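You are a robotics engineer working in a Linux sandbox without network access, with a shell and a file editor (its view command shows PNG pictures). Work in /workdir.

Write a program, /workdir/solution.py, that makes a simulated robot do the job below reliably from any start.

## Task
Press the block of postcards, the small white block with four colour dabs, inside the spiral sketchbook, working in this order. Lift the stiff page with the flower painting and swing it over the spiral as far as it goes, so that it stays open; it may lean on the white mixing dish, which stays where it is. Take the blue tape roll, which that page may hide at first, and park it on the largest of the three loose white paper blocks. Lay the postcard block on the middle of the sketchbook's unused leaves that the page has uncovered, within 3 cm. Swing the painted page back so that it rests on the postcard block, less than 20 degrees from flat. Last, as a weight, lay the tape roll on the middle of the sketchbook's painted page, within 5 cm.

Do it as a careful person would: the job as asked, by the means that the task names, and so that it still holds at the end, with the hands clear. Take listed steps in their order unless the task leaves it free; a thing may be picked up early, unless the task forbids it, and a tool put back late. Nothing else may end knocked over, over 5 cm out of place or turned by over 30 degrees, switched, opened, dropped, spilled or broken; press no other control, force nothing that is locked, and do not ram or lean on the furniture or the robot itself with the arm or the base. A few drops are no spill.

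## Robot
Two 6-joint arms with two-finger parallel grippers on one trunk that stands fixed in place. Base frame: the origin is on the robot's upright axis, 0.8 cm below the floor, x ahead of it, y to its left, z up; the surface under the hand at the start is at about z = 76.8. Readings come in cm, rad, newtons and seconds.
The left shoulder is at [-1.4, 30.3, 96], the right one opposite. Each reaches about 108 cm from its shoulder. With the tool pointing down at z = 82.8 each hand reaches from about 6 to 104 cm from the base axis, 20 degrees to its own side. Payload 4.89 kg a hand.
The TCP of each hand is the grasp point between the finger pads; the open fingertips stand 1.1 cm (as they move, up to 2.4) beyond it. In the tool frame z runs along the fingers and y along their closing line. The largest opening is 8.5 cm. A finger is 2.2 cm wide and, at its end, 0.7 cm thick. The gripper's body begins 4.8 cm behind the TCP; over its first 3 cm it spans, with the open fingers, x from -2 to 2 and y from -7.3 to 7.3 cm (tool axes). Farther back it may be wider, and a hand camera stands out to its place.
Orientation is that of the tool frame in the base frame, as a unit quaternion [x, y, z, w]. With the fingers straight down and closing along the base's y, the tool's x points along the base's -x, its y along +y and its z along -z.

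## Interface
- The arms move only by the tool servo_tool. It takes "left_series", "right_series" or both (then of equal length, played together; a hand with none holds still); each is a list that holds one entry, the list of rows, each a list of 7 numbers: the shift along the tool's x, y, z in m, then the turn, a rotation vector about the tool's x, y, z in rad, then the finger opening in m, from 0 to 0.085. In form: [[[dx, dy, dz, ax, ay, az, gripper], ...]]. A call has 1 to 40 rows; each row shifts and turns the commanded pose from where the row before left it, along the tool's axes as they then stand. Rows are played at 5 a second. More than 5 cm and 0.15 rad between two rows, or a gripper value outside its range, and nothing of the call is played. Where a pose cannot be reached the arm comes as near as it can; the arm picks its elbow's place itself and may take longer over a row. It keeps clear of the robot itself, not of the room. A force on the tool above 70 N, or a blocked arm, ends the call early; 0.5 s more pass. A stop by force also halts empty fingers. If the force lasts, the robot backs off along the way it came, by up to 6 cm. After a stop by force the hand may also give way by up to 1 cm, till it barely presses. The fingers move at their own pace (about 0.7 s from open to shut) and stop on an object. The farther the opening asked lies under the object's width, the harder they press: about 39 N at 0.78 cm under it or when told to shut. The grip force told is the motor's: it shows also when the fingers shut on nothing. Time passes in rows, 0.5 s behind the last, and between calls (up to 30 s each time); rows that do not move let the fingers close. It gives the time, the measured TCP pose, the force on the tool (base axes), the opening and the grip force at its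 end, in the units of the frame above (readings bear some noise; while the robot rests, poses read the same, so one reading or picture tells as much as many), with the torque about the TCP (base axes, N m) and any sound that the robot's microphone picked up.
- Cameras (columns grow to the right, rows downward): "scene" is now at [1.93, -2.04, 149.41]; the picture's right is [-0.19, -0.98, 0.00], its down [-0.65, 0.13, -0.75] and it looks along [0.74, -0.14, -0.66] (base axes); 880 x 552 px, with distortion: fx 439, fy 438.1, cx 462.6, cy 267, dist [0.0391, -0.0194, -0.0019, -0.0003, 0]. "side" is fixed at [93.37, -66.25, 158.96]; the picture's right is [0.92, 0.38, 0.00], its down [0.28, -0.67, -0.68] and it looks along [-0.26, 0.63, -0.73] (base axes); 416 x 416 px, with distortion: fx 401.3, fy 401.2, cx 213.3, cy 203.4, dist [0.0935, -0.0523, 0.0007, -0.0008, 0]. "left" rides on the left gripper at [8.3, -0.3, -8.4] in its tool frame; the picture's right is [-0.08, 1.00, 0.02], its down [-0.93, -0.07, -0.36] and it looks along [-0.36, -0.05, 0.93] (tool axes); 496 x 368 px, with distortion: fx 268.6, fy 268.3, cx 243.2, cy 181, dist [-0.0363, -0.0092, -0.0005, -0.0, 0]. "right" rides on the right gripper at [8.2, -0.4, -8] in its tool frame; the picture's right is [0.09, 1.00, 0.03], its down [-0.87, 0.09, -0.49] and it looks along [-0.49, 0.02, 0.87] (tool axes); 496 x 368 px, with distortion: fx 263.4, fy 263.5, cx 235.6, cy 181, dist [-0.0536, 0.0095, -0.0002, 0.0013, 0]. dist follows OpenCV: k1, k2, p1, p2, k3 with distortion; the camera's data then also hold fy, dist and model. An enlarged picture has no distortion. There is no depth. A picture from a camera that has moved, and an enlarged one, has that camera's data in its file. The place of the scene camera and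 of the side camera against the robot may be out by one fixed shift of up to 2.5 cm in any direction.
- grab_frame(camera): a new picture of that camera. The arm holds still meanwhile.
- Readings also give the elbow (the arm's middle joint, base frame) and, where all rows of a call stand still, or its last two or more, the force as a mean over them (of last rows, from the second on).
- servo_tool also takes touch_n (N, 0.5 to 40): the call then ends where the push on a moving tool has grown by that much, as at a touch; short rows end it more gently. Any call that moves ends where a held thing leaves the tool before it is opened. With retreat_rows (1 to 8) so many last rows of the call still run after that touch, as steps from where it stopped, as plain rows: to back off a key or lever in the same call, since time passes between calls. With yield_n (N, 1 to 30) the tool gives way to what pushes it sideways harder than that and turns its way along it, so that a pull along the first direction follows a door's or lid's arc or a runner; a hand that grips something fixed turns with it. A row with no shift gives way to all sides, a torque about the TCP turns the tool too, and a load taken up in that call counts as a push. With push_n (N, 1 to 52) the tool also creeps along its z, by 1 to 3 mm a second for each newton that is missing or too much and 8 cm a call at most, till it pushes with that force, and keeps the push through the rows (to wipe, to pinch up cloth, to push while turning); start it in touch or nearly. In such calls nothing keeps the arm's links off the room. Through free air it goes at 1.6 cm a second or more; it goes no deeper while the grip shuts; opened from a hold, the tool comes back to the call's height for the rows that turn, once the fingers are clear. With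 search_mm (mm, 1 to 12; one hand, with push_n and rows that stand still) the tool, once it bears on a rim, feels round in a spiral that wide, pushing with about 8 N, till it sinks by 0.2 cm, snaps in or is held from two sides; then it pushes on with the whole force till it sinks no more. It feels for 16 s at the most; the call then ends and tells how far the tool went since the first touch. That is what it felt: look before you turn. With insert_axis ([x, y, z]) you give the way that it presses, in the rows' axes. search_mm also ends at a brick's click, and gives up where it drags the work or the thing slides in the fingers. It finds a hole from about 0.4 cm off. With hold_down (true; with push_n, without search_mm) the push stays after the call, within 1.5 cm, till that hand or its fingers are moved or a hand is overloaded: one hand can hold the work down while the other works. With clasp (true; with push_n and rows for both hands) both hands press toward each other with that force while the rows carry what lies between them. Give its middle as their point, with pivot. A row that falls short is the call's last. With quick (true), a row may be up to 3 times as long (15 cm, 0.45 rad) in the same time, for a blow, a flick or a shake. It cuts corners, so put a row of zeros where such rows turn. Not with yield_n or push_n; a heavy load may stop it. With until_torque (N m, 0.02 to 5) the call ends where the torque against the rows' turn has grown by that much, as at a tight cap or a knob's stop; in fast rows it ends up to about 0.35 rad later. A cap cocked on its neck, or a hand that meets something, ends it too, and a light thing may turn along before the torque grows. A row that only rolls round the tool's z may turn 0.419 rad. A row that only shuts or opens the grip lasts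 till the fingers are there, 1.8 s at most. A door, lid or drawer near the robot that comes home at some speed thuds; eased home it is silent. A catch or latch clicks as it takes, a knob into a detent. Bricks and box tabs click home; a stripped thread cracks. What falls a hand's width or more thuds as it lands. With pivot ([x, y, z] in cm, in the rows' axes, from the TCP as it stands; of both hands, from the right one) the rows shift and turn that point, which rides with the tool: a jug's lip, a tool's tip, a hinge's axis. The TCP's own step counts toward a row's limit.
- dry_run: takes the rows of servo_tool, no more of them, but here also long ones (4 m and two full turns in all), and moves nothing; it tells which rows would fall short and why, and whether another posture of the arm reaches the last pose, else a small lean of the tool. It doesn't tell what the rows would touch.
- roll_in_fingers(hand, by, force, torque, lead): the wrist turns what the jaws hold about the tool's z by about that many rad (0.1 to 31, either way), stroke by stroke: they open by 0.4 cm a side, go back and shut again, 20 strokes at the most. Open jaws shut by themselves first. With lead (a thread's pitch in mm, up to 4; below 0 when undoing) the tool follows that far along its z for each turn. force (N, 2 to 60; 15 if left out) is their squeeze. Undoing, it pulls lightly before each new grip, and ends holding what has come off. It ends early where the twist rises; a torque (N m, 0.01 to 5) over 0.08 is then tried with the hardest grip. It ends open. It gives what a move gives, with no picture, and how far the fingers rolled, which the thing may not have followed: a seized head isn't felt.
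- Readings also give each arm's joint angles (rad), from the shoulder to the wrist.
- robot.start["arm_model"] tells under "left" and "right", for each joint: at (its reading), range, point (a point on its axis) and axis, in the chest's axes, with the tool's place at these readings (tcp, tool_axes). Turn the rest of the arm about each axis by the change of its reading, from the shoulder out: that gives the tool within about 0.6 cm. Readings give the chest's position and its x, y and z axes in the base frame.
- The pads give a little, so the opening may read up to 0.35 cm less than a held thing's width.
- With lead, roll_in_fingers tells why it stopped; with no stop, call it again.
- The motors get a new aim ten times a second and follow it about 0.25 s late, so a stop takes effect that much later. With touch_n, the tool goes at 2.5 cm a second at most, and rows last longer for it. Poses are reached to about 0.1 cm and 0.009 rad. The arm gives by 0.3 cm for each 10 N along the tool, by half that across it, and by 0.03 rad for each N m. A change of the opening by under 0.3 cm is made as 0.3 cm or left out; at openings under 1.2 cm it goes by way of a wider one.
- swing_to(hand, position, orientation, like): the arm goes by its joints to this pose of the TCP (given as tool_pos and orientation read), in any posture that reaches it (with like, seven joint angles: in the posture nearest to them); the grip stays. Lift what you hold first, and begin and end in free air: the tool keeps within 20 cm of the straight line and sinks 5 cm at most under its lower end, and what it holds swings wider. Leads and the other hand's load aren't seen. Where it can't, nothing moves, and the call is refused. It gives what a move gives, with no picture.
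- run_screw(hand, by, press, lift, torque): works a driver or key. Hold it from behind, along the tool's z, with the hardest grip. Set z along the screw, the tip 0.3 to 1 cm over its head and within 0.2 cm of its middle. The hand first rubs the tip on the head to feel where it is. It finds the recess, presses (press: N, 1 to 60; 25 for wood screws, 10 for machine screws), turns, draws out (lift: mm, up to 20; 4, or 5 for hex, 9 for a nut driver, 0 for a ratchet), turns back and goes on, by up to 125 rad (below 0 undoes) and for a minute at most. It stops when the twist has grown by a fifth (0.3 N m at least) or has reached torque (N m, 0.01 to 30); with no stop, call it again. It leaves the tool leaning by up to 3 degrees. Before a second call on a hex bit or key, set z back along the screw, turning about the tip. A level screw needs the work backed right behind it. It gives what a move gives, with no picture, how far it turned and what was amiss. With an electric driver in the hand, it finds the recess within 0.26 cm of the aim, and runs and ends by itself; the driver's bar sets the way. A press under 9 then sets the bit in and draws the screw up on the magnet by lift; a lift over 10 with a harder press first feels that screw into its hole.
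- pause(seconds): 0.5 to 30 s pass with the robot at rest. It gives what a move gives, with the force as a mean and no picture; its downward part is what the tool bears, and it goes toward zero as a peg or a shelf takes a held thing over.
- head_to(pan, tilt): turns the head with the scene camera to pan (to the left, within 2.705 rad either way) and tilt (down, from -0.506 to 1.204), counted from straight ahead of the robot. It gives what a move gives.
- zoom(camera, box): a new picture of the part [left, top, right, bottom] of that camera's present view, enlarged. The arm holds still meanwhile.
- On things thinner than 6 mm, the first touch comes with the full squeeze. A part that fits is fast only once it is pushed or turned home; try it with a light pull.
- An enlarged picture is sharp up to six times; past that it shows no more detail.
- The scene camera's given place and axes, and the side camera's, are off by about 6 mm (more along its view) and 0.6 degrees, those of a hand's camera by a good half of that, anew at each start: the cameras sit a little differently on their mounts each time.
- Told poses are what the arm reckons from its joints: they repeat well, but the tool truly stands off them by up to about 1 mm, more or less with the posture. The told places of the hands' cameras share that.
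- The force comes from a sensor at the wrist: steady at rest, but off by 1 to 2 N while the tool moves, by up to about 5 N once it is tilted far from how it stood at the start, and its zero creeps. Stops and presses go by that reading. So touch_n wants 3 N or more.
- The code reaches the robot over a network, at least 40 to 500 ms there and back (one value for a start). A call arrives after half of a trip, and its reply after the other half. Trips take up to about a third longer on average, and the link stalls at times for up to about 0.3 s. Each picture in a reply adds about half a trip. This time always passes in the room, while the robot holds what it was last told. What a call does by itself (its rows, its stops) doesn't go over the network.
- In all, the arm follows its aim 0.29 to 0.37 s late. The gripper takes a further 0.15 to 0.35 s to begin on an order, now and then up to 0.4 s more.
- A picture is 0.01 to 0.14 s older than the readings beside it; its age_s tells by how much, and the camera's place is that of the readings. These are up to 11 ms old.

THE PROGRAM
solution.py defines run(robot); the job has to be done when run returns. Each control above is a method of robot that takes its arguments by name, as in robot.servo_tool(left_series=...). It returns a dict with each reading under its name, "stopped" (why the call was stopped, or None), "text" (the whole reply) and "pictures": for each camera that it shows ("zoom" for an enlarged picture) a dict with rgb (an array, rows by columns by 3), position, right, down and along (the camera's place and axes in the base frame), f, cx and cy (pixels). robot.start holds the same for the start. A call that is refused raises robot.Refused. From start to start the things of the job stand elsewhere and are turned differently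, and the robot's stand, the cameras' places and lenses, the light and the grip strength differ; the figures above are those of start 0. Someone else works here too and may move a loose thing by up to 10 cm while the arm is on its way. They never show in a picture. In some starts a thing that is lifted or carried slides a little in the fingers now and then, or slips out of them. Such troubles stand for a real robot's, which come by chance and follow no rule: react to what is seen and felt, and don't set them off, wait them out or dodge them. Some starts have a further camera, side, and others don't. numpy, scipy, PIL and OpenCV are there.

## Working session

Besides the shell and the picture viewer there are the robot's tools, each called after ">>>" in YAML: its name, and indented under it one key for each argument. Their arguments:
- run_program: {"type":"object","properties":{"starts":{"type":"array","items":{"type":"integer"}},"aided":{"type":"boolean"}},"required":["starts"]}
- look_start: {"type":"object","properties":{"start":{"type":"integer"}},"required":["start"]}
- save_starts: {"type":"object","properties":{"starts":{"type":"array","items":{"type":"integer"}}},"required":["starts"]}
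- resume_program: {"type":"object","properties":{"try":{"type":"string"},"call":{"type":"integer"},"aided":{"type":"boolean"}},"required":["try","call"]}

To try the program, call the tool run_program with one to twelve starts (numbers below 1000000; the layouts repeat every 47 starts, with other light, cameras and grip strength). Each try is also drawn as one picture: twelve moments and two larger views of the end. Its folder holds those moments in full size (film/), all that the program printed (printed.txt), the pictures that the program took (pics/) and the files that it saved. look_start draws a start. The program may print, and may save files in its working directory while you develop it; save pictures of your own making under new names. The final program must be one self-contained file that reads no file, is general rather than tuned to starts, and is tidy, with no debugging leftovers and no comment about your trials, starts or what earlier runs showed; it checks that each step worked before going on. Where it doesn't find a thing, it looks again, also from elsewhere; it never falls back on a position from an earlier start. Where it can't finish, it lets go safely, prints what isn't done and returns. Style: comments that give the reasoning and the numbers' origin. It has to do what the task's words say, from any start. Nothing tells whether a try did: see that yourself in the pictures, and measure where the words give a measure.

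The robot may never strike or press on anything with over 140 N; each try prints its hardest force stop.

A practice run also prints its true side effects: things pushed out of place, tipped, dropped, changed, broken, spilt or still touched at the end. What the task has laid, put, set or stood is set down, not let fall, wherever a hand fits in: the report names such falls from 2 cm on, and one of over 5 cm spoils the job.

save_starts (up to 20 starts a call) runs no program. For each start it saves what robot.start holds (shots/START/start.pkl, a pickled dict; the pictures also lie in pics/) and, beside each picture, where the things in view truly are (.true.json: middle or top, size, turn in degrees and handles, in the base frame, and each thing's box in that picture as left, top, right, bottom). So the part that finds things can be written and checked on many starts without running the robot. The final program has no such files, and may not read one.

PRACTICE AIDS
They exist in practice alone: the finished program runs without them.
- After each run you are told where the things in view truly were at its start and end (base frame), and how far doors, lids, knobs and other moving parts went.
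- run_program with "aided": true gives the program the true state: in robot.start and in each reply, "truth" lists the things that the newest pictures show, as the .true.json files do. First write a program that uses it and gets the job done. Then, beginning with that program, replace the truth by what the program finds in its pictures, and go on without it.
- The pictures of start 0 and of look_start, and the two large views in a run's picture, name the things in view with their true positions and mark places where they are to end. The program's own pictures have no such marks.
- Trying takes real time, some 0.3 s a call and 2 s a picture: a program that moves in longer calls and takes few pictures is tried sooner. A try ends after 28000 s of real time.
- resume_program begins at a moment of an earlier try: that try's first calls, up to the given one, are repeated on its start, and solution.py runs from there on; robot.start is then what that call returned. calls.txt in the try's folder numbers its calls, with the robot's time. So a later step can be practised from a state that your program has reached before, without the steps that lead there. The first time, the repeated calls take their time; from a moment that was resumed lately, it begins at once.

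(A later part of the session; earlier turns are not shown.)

View /workdir/dev/incidents036.png

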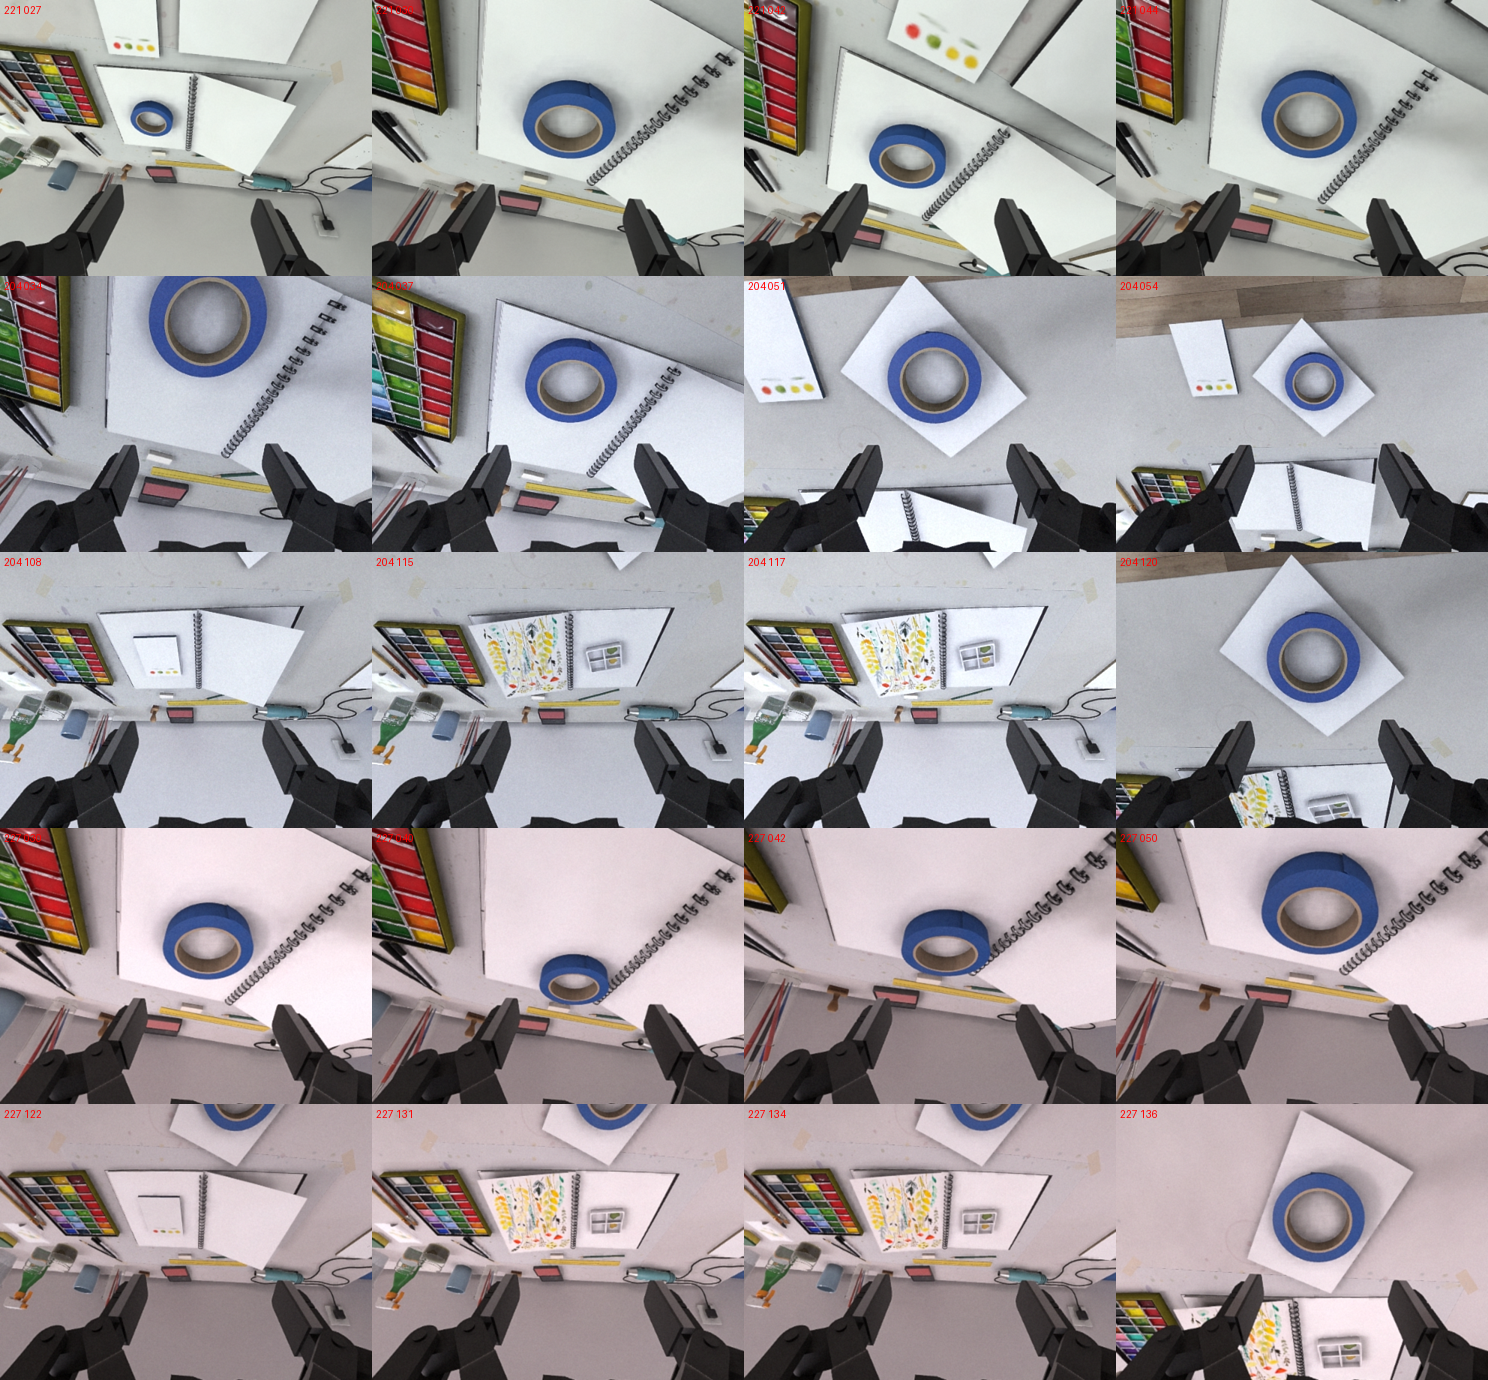

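>>> run_program:
  starts: [329,330,332,333,334,335,337,338,339,340,342,343]

```text
start 329: the program ran to its end; ended at 275 s after 99 calls; force stops 0; side effects: none; picture: runs/037_start329/film.png
truly, at the start (base frame, cm): painted page middle [93.2, -14.8, 82.9], turned to 28.2 degrees (shut 0.0, open 180.0); masking tape middle [93.0, -15.4, 78.9], turned -91.0 degrees; large paper block middle [62.2, 5.3, 77.4], turned -132.0 degrees; postcard block middle [59.3, -27.2, 77.2], turned -91.0 degrees; sketchbook middle [93.2, -15.8, 77.8], turned -90.0 degrees
truly, at the end (base frame, cm): painted page middle [93.4, -16.1, 79.2], turned to 7.7 degrees (shut 0.0, open 180.0); masking tape middle [92.6, -16.9, 80.6], turned -78.0 degrees; large paper block middle [62.2, 5.3, 77.4], turned -132.0 degrees; postcard block middle [92.6, -16.2, 78.0], turned -90.0 degrees; sketchbook middle [93.4, -15.8, 77.8], turned -90.0 degrees
truly, parts that move: painted page turns from 0 (shut) to 180 (open) degrees: 28.2 at the start, 7.7 to 158.1 on the way, 7.7 at the end; sketchbook cover turns from 0 (shut) to 180 (open) degrees: 180 at the start, 180 to 180 on the way, 180 at the end
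The postcard block is pressed in the sketchbook, under the tape roll.

start 330: the program ran to its end; ended at 263 s after 106 calls; force stops 0; side effects: none; picture: runs/037_start330/film.png
truly, at the start (base frame, cm): painted page middle [96.5, -2.9, 82.0], turned to 28.2 degrees (shut 0.0, open 180.0); masking tape middle [96.3, -3.5, 78.0], turned -83.0 degrees; large paper block middle [57.9, 12.3, 76.5], turned -126.0 degrees; postcard block middle [72.3, -17.1, 76.4], turned -83.0 degrees; sketchbook middle [96.6, -3.9, 76.9], turned -82.0 degrees
truly, at the end (base frame, cm): painted page middle [96.9, -4.2, 78.4], turned to 8.4 degrees (shut 0.0, open 180.0); masking tape middle [95.8, -4.1, 79.7], turned -72.0 degrees; large paper block middle [57.9, 12.3, 76.5], turned -126.0 degrees; postcard block middle [96.2, -3.9, 77.2], turned -82.0 degrees; sketchbook middle [96.8, -3.9, 76.9], turned -82.0 degrees
truly, parts that move: painted page turns from 0 (shut) to 180 (open) degrees: 28.2 at the start, 8.4 to 161.4 on the way, 8.4 at the end; sketchbook cover turns from 0 (shut) to 180 (open) degrees: 180 at the start, 180 to 180 on the way, 180 at the end
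The postcard block is pressed in the sketchbook, under the tape roll.

start 332: the program ran to its end; ended at 264 s after 106 calls; force stops 0; side effects: none; picture: runs/037_start332/film.png
truly, at the start (base frame, cm): painted page middle [92.4, -17.5, 83.0], turned to 28.2 degrees (shut 0.0, open 180.0); masking tape middle [92.1, -18.0, 79.0], turned -96.0 degrees; large paper block middle [56.6, 4.0, 77.5], turned 44.0 degrees; postcard block middle [65.9, -24.3, 77.3], turned -96.0 degrees; sketchbook middle [92.3, -18.5, 77.8], turned -96.0 degrees; crimson paint pan middle [76.2, -35.3, 77.7], turned -96.0 degrees; ochre yellow paint pan middle [75.7, -39.8, 77.7], turned -95.0 degrees
truly, at the end (base frame, cm): painted page middle [92.6, -18.8, 79.3], turned to 8.2 degrees (shut 0.0, open 180.0); masking tape middle [93.0, -18.5, 80.6], turned -108.0 degrees; large paper block middle [56.6, 4.0, 77.5], turned 44.0 degrees; postcard block middle [93.0, -18.6, 78.1], turned -95.0 degrees; sketchbook middle [92.6, -18.5, 77.8], turned -95.0 degrees
truly, parts that move: painted page turns from 0 (shut) to 180 (open) degrees: 28.2 at the start, 8.2 to 158 on the way, 8.2 at the end; sketchbook cover turns from 0 (shut) to 180 (open) degrees: 180 at the start, 180 to 180 on the way, 180 at the end
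The postcard block is pressed in the sketchbook, under the tape roll.

start 333: the program ran to its end; ended at 257 s after 99 calls; force stops 0; side effects: none; picture: runs/037_start333/film.png
truly, at the start (base frame, cm): painted page middle [92.7, 3.2, 82.9], turned to 28.2 degrees (shut 0.0, open 180.0); masking tape middle [92.5, 2.6, 78.9], turned -84.0 degrees; large paper block middle [56.9, 27.0, 77.3], turned 122.0 degrees; postcard block middle [56.9, -3.9, 77.2], turned -84.0 degrees; sketchbook middle [92.8, 2.2, 77.7], turned -83.0 degrees
truly, at the end (base frame, cm): painted page middle [93.1, 2.0, 79.3], turned to 8.6 degrees (shut 0.0, open 180.0); masking tape middle [92.7, 2.3, 80.6], turned -84.0 degrees; large paper block middle [56.9, 27.0, 77.3], turned 122.0 degrees; postcard block middle [92.5, 2.4, 78.0], turned -83.0 degrees; sketchbook middle [93.1, 2.2, 77.7], turned -83.0 degrees
truly, parts that move: painted page turns from 0 (shut) to 180 (open) degrees: 28.2 at the start, 8.6 to 161.3 on the way, 8.6 at the end; sketchbook cover turns from 0 (shut) to 180 (open) degrees: 180 at the start, 180 to 180 on the way, 180 at the end
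The postcard block is pressed in the sketchbook, under the tape roll.

start 334: the program ran to its end; ended at 264 s after 99 calls; force stops 0; side effects: none; picture: runs/037_start334/film.png
truly, at the start (base frame, cm): painted page middle [96.8, -14.3, 82.3], turned to 28.2 degrees (shut 0.0, open 180.0); masking tape middle [96.6, -14.8, 78.3], turned -95.0 degrees; large paper block middle [69.8, 17.0, 76.7], turned -143.0 degrees; postcard block middle [63.3, -16.8, 76.6], turned -95.0 degrees; sketchbook middle [96.7, -15.3, 77.1], turned -94.0 degrees
truly, at the end (base frame, cm): painted page middle [96.9, -15.6, 78.5], turned to 7.3 degrees (shut 0.0, open 180.0); masking tape middle [96.4, -16.2, 79.8], turned -93.0 degrees; large paper block middle [69.8, 17.0, 76.7], turned -143.0 degrees; postcard block middle [95.8, -15.9, 77.4], turned -94.0 degrees; sketchbook middle [96.9, -15.3, 77.1], turned -94.0 degrees
truly, parts that move: painted page turns from 0 (shut) to 180 (open) degrees: 28.2 at the start, 7.3 to 156.7 on the way, 7.3 at the end; sketchbook cover turns from 0 (shut) to 180 (open) degrees: 180 at the start, 180 to 180 on the way, 180 at the end
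The postcard block is pressed in the sketchbook, under the tape roll.

start 335: the program ran to its end; ended at 284 s after 99 calls; force stops 0; side effects: none; picture: runs/037_start335/film.png
truly, at the start (base frame, cm): painted page middle [94.6, -15.6, 81.4], turned to 28.2 degrees (shut 0.0, open 180.0); masking tape middle [94.4, -16.2, 77.4], turned -91.0 degrees; large paper block middle [63.1, 14.4, 75.9], turned 82.0 degrees; postcard block middle [57.4, -19.6, 75.7], turned -91.0 degrees; sketchbook middle [94.6, -16.6, 76.3], turned -90.0 degrees
truly, at the end (base frame, cm): painted page middle [94.9, -16.9, 77.7], turned to 7.9 degrees (shut 0.0, open 180.0); masking tape middle [94.9, -16.8, 79.0], turned -88.0 degrees; large paper block middle [63.1, 14.4, 75.9], turned 82.0 degrees; postcard block middle [94.8, -16.9, 76.6], turned -90.0 degrees; sketchbook middle [94.9, -16.7, 76.3], turned -90.0 degrees
truly, parts that move: painted page turns from 0 (shut) to 180 (open) degrees: 28.2 at the start, 7.9 to 163.4 on the way, 7.9 at the end; sketchbook cover turns from 0 (shut) to 180 (open) degrees: 180 at the start, 180 to 180 on the way, 180 at the end
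The postcard block is pressed in the sketchbook, under the tape roll.

start 337: the program ran to its end; ended at 288 s after 107 calls; force stops 0; side effects: none; picture: runs/037_start337/film.png
truly, at the start (base frame, cm): painted page middle [96.9, -4.6, 82.0], turned to 28.2 degrees (shut 0.0, open 180.0); masking tape middle [96.8, -5.1, 78.0], turned -86.0 degrees; large paper block middle [60.0, 19.4, 76.5], turned -159.0 degrees; postcard block middle [67.4, -13.0, 76.4], turned -86.0 degrees; sketchbook middle [97.0, -5.6, 76.9], turned -86.0 degrees
truly, at the end (base frame, cm): painted page middle [97.2, -5.8, 78.4], turned to 8.0 degrees (shut 0.0, open 180.0); masking tape middle [97.1, -5.7, 79.6], turned -86.0 degrees; large paper block middle [60.0, 19.4, 76.5], turned -159.0 degrees; postcard block middle [96.8, -5.7, 77.2], turned -86.0 degrees; sketchbook middle [97.2, -5.5, 76.9], turned -86.0 degrees
truly, parts that move: painted page turns from 0 (shut) to 180 (open) degrees: 28.2 at the start, 8 to 156.7 on the way, 8 at the end; sketchbook cover turns from 0 (shut) to 180 (open) degrees: 180 at the start, 180 to 180 on the way, 180 at the end
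Once more, because a finger came down on top of the tape roll.
The postcard block is pressed in the sketchbook, under the tape roll.

start 338: the program ran to its end; ended at 377 s after 144 calls; force stops 0; side effects: none; picture: runs/037_start338/film.png
truly, at the start (base frame, cm): painted page middle [98.5, -7.8, 82.6], turned to 28.2 degrees (shut 0.0, open 180.0); masking tape middle [98.3, -8.4, 78.6], turned -91.0 degrees; large paper block middle [65.6, 10.2, 77.1], turned 36.0 degrees; postcard block middle [65.3, -14.3, 76.9], turned -91.0 degrees; sketchbook middle [98.5, -8.9, 77.4], turned -90.0 degrees
truly, at the end (base frame, cm): painted page middle [98.8, -9.1, 79.0], turned to 8.4 degrees (shut 0.0, open 180.0); masking tape middle [98.7, -9.0, 80.3], turned -88.0 degrees; large paper block middle [65.6, 10.2, 77.1], turned 36.0 degrees; postcard block middle [98.9, -8.7, 77.7], turned -90.0 degrees; sketchbook middle [98.8, -8.8, 77.4], turned -90.0 degrees
truly, parts that move: painted page turns from 0 (shut) to 180 (open) degrees: 28.2 at the start, 8.4 to 157.8 on the way, 8.4 at the end; sketchbook cover turns from 0 (shut) to 180 (open) degrees: 180 at the start, 180 to 180 on the way, 180 at the end
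Once more, because the tape roll is not in the fingers.
Once more, because the right hand was stopped (stopped in row 38 (right hand): the held thing left the tool; the commanded pose is now the measured one).
The postcard block is pressed in the sketchbook, under the tape roll.

start 339: the program ran to its end; ended at 268 s after 106 calls; force stops 0; side effects: none; picture: runs/037_start339/film.png
truly, at the start (base frame, cm): painted page middle [91.1, -3.2, 82.3], turned to 28.2 degrees (shut 0.0, open 180.0); masking tape middle [91.0, -3.8, 78.3], turned -86.0 degrees; large paper block middle [52.0, 15.2, 76.8], turned -106.0 degrees; postcard block middle [68.7, -16.2, 76.7], turned -86.0 degrees; sketchbook middle [91.2, -4.2, 77.2], turned -86.0 degrees
truly, at the end (base frame, cm): painted page middle [91.4, -4.4, 78.8], turned to 8.4 degrees (shut 0.0, open 180.0); masking tape middle [90.8, -4.8, 80.1], turned -79.0 degrees; large paper block middle [52.0, 15.2, 76.8], turned -106.0 degrees; postcard block middle [90.9, -4.2, 77.5], turned -85.0 degrees; sketchbook middle [91.4, -4.2, 77.2], turned -86.0 degrees
truly, parts that move: painted page turns from 0 (shut) to 180 (open) degrees: 28.2 at the start, 8.4 to 160.7 on the way, 8.4 at the end; sketchbook cover turns from 0 (shut) to 180 (open) degrees: 180 at the start, 180 to 180 on the way, 180 at the end
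The postcard block is pressed in the sketchbook, under the tape roll.

start 340: the program ran to its end; ended at 289 s after 99 calls; force stops 0; side effects: none; picture: runs/037_start340/film.png
truly, at the start (base frame, cm): painted page middle [92.3, -11.5, 81.4], turned to 28.2 degrees (shut 0.0, open 180.0); masking tape middle [92.1, -12.1, 77.4], turned -89.0 degrees; large paper block middle [60.6, 13.4, 75.9], turned -57.0 degrees; postcard block middle [64.9, -19.4, 75.7], turned -89.0 degrees; sketchbook middle [92.3, -12.5, 76.3], turned -88.0 degrees
truly, at the end (base frame, cm): painted page middle [92.5, -12.7, 77.8], turned to 8.2 degrees (shut 0.0, open 180.0); masking tape middle [92.3, -12.5, 79.0], turned -85.0 degrees; large paper block middle [60.6, 13.4, 75.9], turned -57.0 degrees; postcard block middle [92.2, -12.6, 76.6], turned -88.0 degrees; sketchbook middle [92.5, -12.5, 76.3], turned -88.0 degrees
truly, parts that move: painted page turns from 0 (shut) to 180 (open) degrees: 28.2 at the start, 8.1 to 155.8 on the way, 8.2 at the end; sketchbook cover turns from 0 (shut) to 180 (open) degrees: 180 at the start, 180 to 180 on the way, 180 at the end
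The postcard block is pressed in the sketchbook, under the tape roll.

start 342: the program ran to its end; ended at 242 s after 98 calls; force stops 0; side effects: none; picture: runs/037_start342/film.png
truly, at the start (base frame, cm): painted page middle [94.4, -23.1, 82.4], turned to 28.2 degrees (shut 0.0, open 180.0); masking tape middle [94.1, -23.7, 78.4], turned -96.0 degrees; large paper block middle [65.2, -10.5, 76.9], turned -92.0 degrees; postcard block middle [52.9, -26.7, 76.8], turned -96.0 degrees; sketchbook middle [94.3, -24.2, 77.3], turned -95.0 degrees
truly, at the end (base frame, cm): painted page middle [94.5, -24.4, 78.7], turned to 7.6 degrees (shut 0.0, open 180.0); masking tape middle [93.6, -24.9, 80.0], turned -96.0 degrees; large paper block middle [65.1, -10.5, 76.9], turned -92.0 degrees; postcard block middle [93.2, -24.6, 77.6], turned -95.0 degrees; sketchbook middle [94.5, -24.2, 77.3], turned -95.0 degrees
truly, parts that move: painted page turns from 0 (shut) to 180 (open) degrees: 28.2 at the start, 7.5 to 157.6 on the way, 7.6 at the end; sketchbook cover turns from 0 (shut) to 180 (open) degrees: 180 at the start, 180 to 180 on the way, 180 at the end
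Once more, because a finger came down on top of the tape roll.
The postcard block is pressed in the sketchbook, under the tape roll.

start 343: the program ran to its end; ended at 274 s after 99 calls; force stops 0; side effects: none; picture: runs/037_start343/film.png
truly, at the start (base frame, cm): painted page middle [96.4, -14.7, 82.1], turned to 28.2 degrees (shut 0.0, open 180.0); masking tape middle [96.2, -15.2, 78.1], turned -95.0 degrees; large paper block middle [68.4, 10.2, 76.5], turned -109.0 degrees; postcard block middle [58.7, -21.1, 76.4], turned -95.0 degrees; sketchbook middle [96.3, -15.7, 76.9], turned -94.0 degrees
truly, at the end (base frame, cm): painted page middle [96.6, -15.9, 78.5], turned to 8.6 degrees (shut 0.0, open 180.0); masking tape middle [96.6, -15.6, 79.8], turned -98.0 degrees; large paper block middle [68.4, 10.2, 76.5], turned -109.0 degrees; postcard block middle [96.3, -15.4, 77.2], turned -94.0 degrees; sketchbook middle [96.6, -15.7, 76.9], turned -94.0 degrees
truly, parts that move: painted page turns from 0 (shut) to 180 (open) degrees: 28.2 at the start, 8.6 to 157.5 on the way, 8.6 at the end; sketchbook cover turns from 0 (shut) to 180 (open) degrees: 180 at the start, 180 to 180 on the way, 180 at the end
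The postcard block is pressed in the sketchbook, under the tape roll.
```

>>> run_program:
  starts: [344,346,347,348,350,351,352,354,355,356,358,360]

```text
start 344: the program ran to its end; ended at 311 s after 114 calls; force stops 0; side effects: none; picture: runs/038_start344/film.png
truly, at the start (base frame, cm): painted page middle [96.3, -12.7, 81.9], turned to 28.2 degrees (shut 0.0, open 180.0); masking tape middle [96.1, -13.2, 77.9], turned -93.0 degrees; large paper block middle [67.1, 14.4, 76.4], turned -171.0 degrees; postcard block middle [71.9, -20.4, 76.3], turned -93.0 degrees; sketchbook middle [96.3, -13.7, 76.8], turned -92.0 degrees
truly, at the end (base frame, cm): painted page middle [96.5, -14.0, 78.2], turned to 7.3 degrees (shut 0.0, open 180.0); masking tape middle [96.7, -14.6, 79.5], turned -89.0 degrees; large paper block middle [67.1, 14.4, 76.4], turned -171.0 degrees; postcard block middle [96.1, -14.4, 77.1], turned -94.0 degrees; sketchbook middle [96.5, -13.7, 76.8], turned -93.0 degrees
truly, parts that move: painted page turns from 0 (shut) to 180 (open) degrees: 28.2 at the start, 7.3 to 158.7 on the way, 7.3 at the end; sketchbook cover turns from 0 (shut) to 180 (open) degrees: 180 at the start, 180 to 180 on the way, 180 at the end
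Once more, because a finger came down on top of the tape roll.
The postcard block is pressed in the sketchbook, under the tape roll.

start 346: the program ran to its end; ended at 287 s after 106 calls; force stops 0; side effects: none; picture: runs/038_start346/film.png
truly, at the start (base frame, cm): painted page middle [93.8, -20.4, 82.1], turned to 28.2 degrees (shut 0.0, open 180.0); masking tape middle [93.6, -20.9, 78.1], turned -96.0 degrees; large paper block middle [60.9, -3.2, 76.6], turned 2.0 degrees; postcard block middle [69.7, -24.7, 76.4], turned -96.0 degrees; sketchbook middle [93.8, -21.4, 77.0], turned -95.0 degrees
truly, at the end (base frame, cm): painted page middle [94.0, -21.7, 78.5], turned to 8.1 degrees (shut 0.0, open 180.0); masking tape middle [93.8, -21.5, 79.7], turned -95.0 degrees; large paper block middle [60.9, -3.2, 76.6], turned 2.0 degrees; postcard block middle [93.7, -21.5, 77.3], turned -95.0 degrees; sketchbook middle [94.0, -21.4, 77.0], turned -95.0 degrees
truly, parts that move: painted page turns from 0 (shut) to 180 (open) degrees: 28.2 at the start, 8.1 to 156.3 on the way, 8.1 at the end; sketchbook cover turns from 0 (shut) to 180 (open) degrees: 180 at the start, 180 to 180 on the way, 180 at the end
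The postcard block is pressed in the sketchbook, under the tape roll.

start 347: the program ran to its end; ended at 311 s after 106 calls; force stops 0; side effects: none; picture: runs/038_start347/film.png
truly, at the start (base frame, cm): painted page middle [93.2, -18.6, 82.1], turned to 28.2 degrees (shut 0.0, open 180.0); masking tape middle [92.9, -19.1, 78.1], turned -93.0 degrees; large paper block middle [65.3, -0.1, 76.6], turned 129.0 degrees; postcard block middle [67.0, -21.0, 76.4], turned -93.0 degrees; sketchbook middle [93.1, -19.6, 77.0], turned -92.0 degrees
truly, at the end (base frame, cm): painted page middle [93.3, -19.9, 78.4], turned to 7.9 degrees (shut 0.0, open 180.0); masking tape middle [93.0, -20.0, 79.7], turned -92.0 degrees; large paper block middle [65.3, -0.1, 76.6], turned 129.0 degrees; postcard block middle [92.6, -19.9, 77.2], turned -92.0 degrees; sketchbook middle [93.3, -19.6, 77.0], turned -92.0 degrees
truly, parts that move: painted page turns from 0 (shut) to 180 (open) degrees: 28.2 at the start, 7.9 to 156.1 on the way, 7.9 at the end; sketchbook cover turns from 0 (shut) to 180 (open) degrees: 180 at the start, 180 to 180 on the way, 180 at the end
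The postcard block is pressed in the sketchbook, under the tape roll.

start 348: the program ran to its end; ended at 267 s after 106 calls; force stops 0; side effects: none; picture: runs/038_start348/film.png
truly, at the start (base frame, cm): painted page middle [90.2, -16.3, 82.4], turned to 28.2 degrees (shut 0.0, open 180.0); masking tape middle [90.0, -16.8, 78.4], turned -91.0 degrees; large paper block middle [59.1, 13.1, 76.9], turned 174.0 degrees; postcard block middle [64.2, -20.1, 76.7], turned -91.0 degrees; sketchbook middle [90.2, -17.3, 77.2], turned -91.0 degrees
truly, at the end (base frame, cm): painted page middle [90.5, -17.6, 78.6], turned to 7.7 degrees (shut 0.0, open 180.0); masking tape middle [90.1, -17.8, 80.0], turned -90.0 degrees; large paper block middle [59.1, 13.1, 76.9], turned 174.0 degrees; postcard block middle [89.9, -17.8, 77.5], turned -90.0 degrees; sketchbook middle [90.5, -17.3, 77.2], turned -91.0 degrees
truly, parts that move: painted page turns from 0 (shut) to 180 (open) degrees: 28.2 at the start, 7.6 to 161.4 on the way, 7.7 at the end; sketchbook cover turns from 0 (shut) to 180 (open) degrees: 180 at the start, 180 to 180 on the way, 180 at the end
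The postcard block is pressed in the sketchbook, under the tape roll.

start 350: the program ran to its end; ended at 251 s after 99 calls; force stops 0; side effects: none; picture: runs/038_start350/film.png
truly, at the start (base frame, cm): painted page middle [96.8, -7.6, 82.8], turned to 28.2 degrees (shut 0.0, open 180.0); masking tape middle [96.6, -8.2, 78.8], turned -89.0 degrees; large paper block middle [66.0, 14.0, 77.2], turned -55.0 degrees; postcard block middle [59.1, -10.3, 77.1], turned -89.0 degrees; sketchbook middle [96.8, -8.6, 77.6], turned -89.0 degrees
truly, at the end (base frame, cm): painted page middle [97.0, -8.8, 79.2], turned to 8.5 degrees (shut 0.0, open 180.0); masking tape middle [96.3, -9.2, 80.5], turned -79.0 degrees; large paper block middle [66.0, 14.0, 77.2], turned -55.0 degrees; postcard block middle [96.4, -8.5, 77.9], turned -88.0 degrees; sketchbook middle [97.0, -8.6, 77.6], turned -89.0 degrees
truly, parts that move: painted page turns from 0 (shut) to 180 (open) degrees: 28.2 at the start, 8.4 to 156.6 on the way, 8.5 at the end; sketchbook cover turns from 0 (shut) to 180 (open) degrees: 180 at the start, 180 to 180 on the way, 180 at the end
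The postcard block is pressed in the sketchbook, under the tape roll.

start 351: the program ran to its end; ended at 271 s after 99 calls; force stops 0; side effects: none; picture: runs/038_start351/film.png
truly, at the start (base frame, cm): painted page middle [98.2, -11.4, 81.1], turned to 28.2 degrees (shut 0.0, open 180.0); masking tape middle [98.0, -12.0, 77.1], turned -92.0 degrees; large paper block middle [63.0, 15.1, 75.6], turned -28.0 degrees; postcard block middle [70.9, -17.9, 75.4], turned -92.0 degrees; sketchbook middle [98.2, -12.4, 75.9], turned -91.0 degrees; crimson paint pan middle [82.0, -30.7, 75.8], turned -89.0 degrees; ochre yellow paint pan middle [82.1, -35.1, 75.8], turned -89.0 degrees; rose madder paint pan middle [84.7, -30.5, 75.8], turned -89.0 degrees; forest green paint pan middle [82.2, -39.6, 75.8], turned -89.0 degrees; lemon yellow paint pan middle [84.8, -35.0, 75.8], turned -89.0 degrees; white paint pan middle [82.3, -44.0, 75.8], turned -89.0 degrees; pine green paint pan middle [84.9, -39.7, 75.8], turned -89.0 degrees; carmine paint pan middle [87.5, -30.6, 75.8], turned -89.0 degrees
truly, at the end (base frame, cm): painted page middle [98.4, -12.7, 77.3], turned to 7.6 degrees (shut 0.0, open 180.0); masking tape middle [98.5, -13.1, 78.7], turned -90.0 degrees; large paper block middle [63.0, 15.1, 75.6], turned -28.0 degrees; postcard block middle [98.1, -12.9, 76.2], turned -92.0 degrees; sketchbook middle [98.5, -12.4, 75.9], turned -92.0 degrees
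truly, parts that move: painted page turns from 0 (shut) to 180 (open) degrees: 28.2 at the start, 7.6 to 159.6 on the way, 7.6 at the end; sketchbook cover turns from 0 (shut) to 180 (open) degrees: 180 at the start, 180 to 180 on the way, 180 at the end
The postcard block is pressed in the sketchbook, under the tape roll.

start 352: the program ran to its end; ended at 264 s after 105 calls; force stops 0; side effects: none; picture: runs/038_start352/film.png
truly, at the start (base frame, cm): painted page middle [95.8, -15.0, 82.7], turned to 28.2 degrees (shut 0.0, open 180.0); masking tape middle [95.6, -15.5, 78.7], turned -93.0 degrees; large paper block middle [63.4, 11.3, 77.2], turned -27.0 degrees; postcard block middle [63.4, -16.0, 77.0], turned -93.0 degrees; sketchbook middle [95.8, -16.0, 77.5], turned -92.0 degrees
truly, at the end (base frame, cm): painted page middle [95.9, -16.3, 79.0], turned to 8.1 degrees (shut 0.0, open 180.0); masking tape middle [95.9, -16.2, 80.3], turned -96.0 degrees; large paper block middle [63.4, 11.3, 77.2], turned -27.0 degrees; postcard block middle [95.6, -16.1, 77.8], turned -92.0 degrees; sketchbook middle [96.0, -16.0, 77.5], turned -92.0 degrees
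truly, parts that move: painted page turns from 0 (shut) to 180 (open) degrees: 28.2 at the start, 8.1 to 162.1 on the way, 8.1 at the end; sketchbook cover turns from 0 (shut) to 180 (open) degrees: 180 at the start, 180 to 180 on the way, 180 at the end
The postcard block is pressed in the sketchbook, under the tape roll.

start 354: the program ran to its end; ended at 265 s after 99 calls; force stops 0; side effects: none; picture: runs/038_start354/film.png
truly, at the start (base frame, cm): painted page middle [92.3, -3.7, 81.8], turned to 28.2 degrees (shut 0.0, open 180.0); masking tape middle [92.2, -4.2, 77.8], turned -84.0 degrees; large paper block middle [56.0, 19.0, 76.3], turned 42.0 degrees; postcard block middle [58.5, -12.7, 76.2], turned -84.0 degrees; sketchbook middle [92.5, -4.7, 76.7], turned -83.0 degrees
truly, at the end (base frame, cm): painted page middle [92.8, -4.9, 78.2], turned to 8.1 degrees (shut 0.0, open 180.0); masking tape middle [92.6, -4.7, 79.5], turned -92.0 degrees; large paper block middle [56.0, 19.0, 76.3], turned 42.0 degrees; postcard block middle [92.9, -4.7, 77.0], turned -83.0 degrees; sketchbook middle [92.7, -4.7, 76.7], turned -83.0 degrees
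truly, parts that move: painted page turns from 0 (shut) to 180 (open) degrees: 28.2 at the start, 8.1 to 161.6 on the way, 8.1 at the end; sketchbook cover turns from 0 (shut) to 180 (open) degrees: 180 at the start, 180 to 180 on the way, 180 at the end
The postcard block is pressed in the sketchbook, under the tape roll.

start 355: the program ran to its end; ended at 254 s after 99 calls; force stops 0; side effects: none; picture: runs/038_start355/film.png
truly, at the start (base frame, cm): painted page middle [97.2, -20.8, 82.6], turned to 28.2 degrees (shut 0.0, open 180.0); masking tape middle [97.0, -21.3, 78.6], turned -94.0 degrees; large paper block middle [72.0, -2.2, 77.0], turned 159.0 degrees; postcard block middle [68.5, -30.3, 76.9], turned -94.0 degrees; sketchbook middle [97.2, -21.8, 77.4], turned -93.0 degrees
truly, at the end (base frame, cm): painted page middle [97.3, -22.1, 78.8], turned to 7.8 degrees (shut 0.0, open 180.0); masking tape middle [97.5, -22.2, 80.2], turned -103.0 degrees; large paper block middle [72.0, -2.2, 77.0], turned 159.0 degrees; postcard block middle [96.8, -22.1, 77.7], turned -92.0 degrees; sketchbook middle [97.3, -21.8, 77.4], turned -93.0 degrees
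truly, parts that move: painted page turns from 0 (shut) to 180 (open) degrees: 28.2 at the start, 7.8 to 156.1 on the way, 7.8 at the end; sketchbook cover turns from 0 (shut) to 180 (open) degrees: 180 at the start, 180 to 180 on the way, 180 at the end
The postcard block is pressed in the sketchbook, under the tape roll.

start 356: the program ran to its end; ended at 288 s after 108 calls; force stops 0; side effects: none; picture: runs/038_start356/film.png
truly, at the start (base frame, cm): painted page middle [93.0, -15.3, 81.1], turned to 28.2 degrees (shut 0.0, open 180.0); masking tape middle [92.8, -15.8, 77.1], turned -91.0 degrees; large paper block middle [56.4, 9.3, 75.6], turned -154.0 degrees; postcard block middle [69.6, -17.4, 75.5], turned -91.0 degrees; sketchbook middle [93.0, -16.3, 76.0], turned -90.0 degrees
truly, at the end (base frame, cm): painted page middle [93.2, -16.5, 77.5], turned to 8.0 degrees (shut 0.0, open 180.0); masking tape middle [93.0, -16.5, 78.7], turned -79.0 degrees; large paper block middle [56.4, 9.3, 75.6], turned -154.0 degrees; postcard block middle [93.0, -16.5, 76.3], turned -90.0 degrees; sketchbook middle [93.2, -16.3, 76.0], turned -90.0 degrees
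truly, parts that move: painted page turns from 0 (shut) to 180 (open) degrees: 28.2 at the start, 7.9 to 158.7 on the way, 8 at the end; sketchbook cover turns from 0 (shut) to 180 (open) degrees: 180 at the start, 180 to 180 on the way, 180 at the end
The postcard block is pressed in the sketchbook, under the tape roll.

start 358: the program ran to its end; ended at 285 s after 107 calls; force stops 0; side effects: none; picture: runs/038_start358/film.png
truly, at the start (base frame, cm): painted page middle [92.2, 1.6, 81.4], turned to 28.2 degrees (shut 0.0, open 180.0); masking tape middle [92.0, 1.1, 77.4], turned -86.0 degrees; large paper block middle [62.4, 13.7, 75.9], turned 8.0 degrees; postcard block middle [60.8, -20.0, 75.8], turned -86.0 degrees; sketchbook middle [92.2, 0.6, 76.3], turned -85.0 degrees
truly, at the end (base frame, cm): painted page middle [92.5, 0.4, 77.8], turned to 8.1 degrees (shut 0.0, open 180.0); masking tape middle [91.7, 0.0, 79.1], turned -71.0 degrees; large paper block middle [62.4, 13.7, 75.9], turned 8.0 degrees; postcard block middle [91.9, 0.5, 76.6], turned -85.0 degrees; sketchbook middle [92.4, 0.7, 76.3], turned -85.0 degrees
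truly, parts that move: painted page turns from 0 (shut) to 180 (open) degrees: 28.2 at the start, 8.1 to 156.2 on the way, 8.1 at the end; sketchbook cover turns from 0 (shut) to 180 (open) degrees: 180 at the start, 180 to 180 on the way, 180 at the end
Once more, because a finger came down on top of the tape roll.
The postcard block is pressed in the sketchbook, under the tape roll.

start 360: the program ran to its end; ended at 282 s after 106 calls; force stops 0; side effects: none; picture: runs/038_start360/film.png
truly, at the start (base frame, cm): painted page middle [93.1, -19.2, 81.1], turned to 28.2 degrees (shut 0.0, open 180.0); masking tape middle [92.9, -19.7, 77.1], turned -96.0 degrees; large paper block middle [68.2, 8.8, 75.6], turned -159.0 degrees; postcard block middle [66.0, -27.3, 75.4], turned -96.0 degrees; sketchbook middle [93.0, -20.2, 76.0], turned -95.0 degrees
truly, at the end (base frame, cm): painted page middle [93.5, -20.5, 77.5], turned to 8.4 degrees (shut 0.0, open 180.0); masking tape middle [93.8, -19.9, 78.7], turned -111.0 degrees; large paper block middle [68.2, 8.8, 75.6], turned -159.0 degrees; postcard block middle [93.5, -20.2, 76.3], turned -94.0 degrees; sketchbook middle [93.5, -20.2, 76.0], turned -95.0 degrees
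truly, parts that move: painted page turns from 0 (shut) to 180 (open) degrees: 28.2 at the start, 8.3 to 160.1 on the way, 8.4 at the end; sketchbook cover turns from 0 (shut) to 180 (open) degrees: 180 at the start, 180 to 180 on the way, 180 at the end
The postcard block is pressed in the sketchbook, under the tape roll.
```

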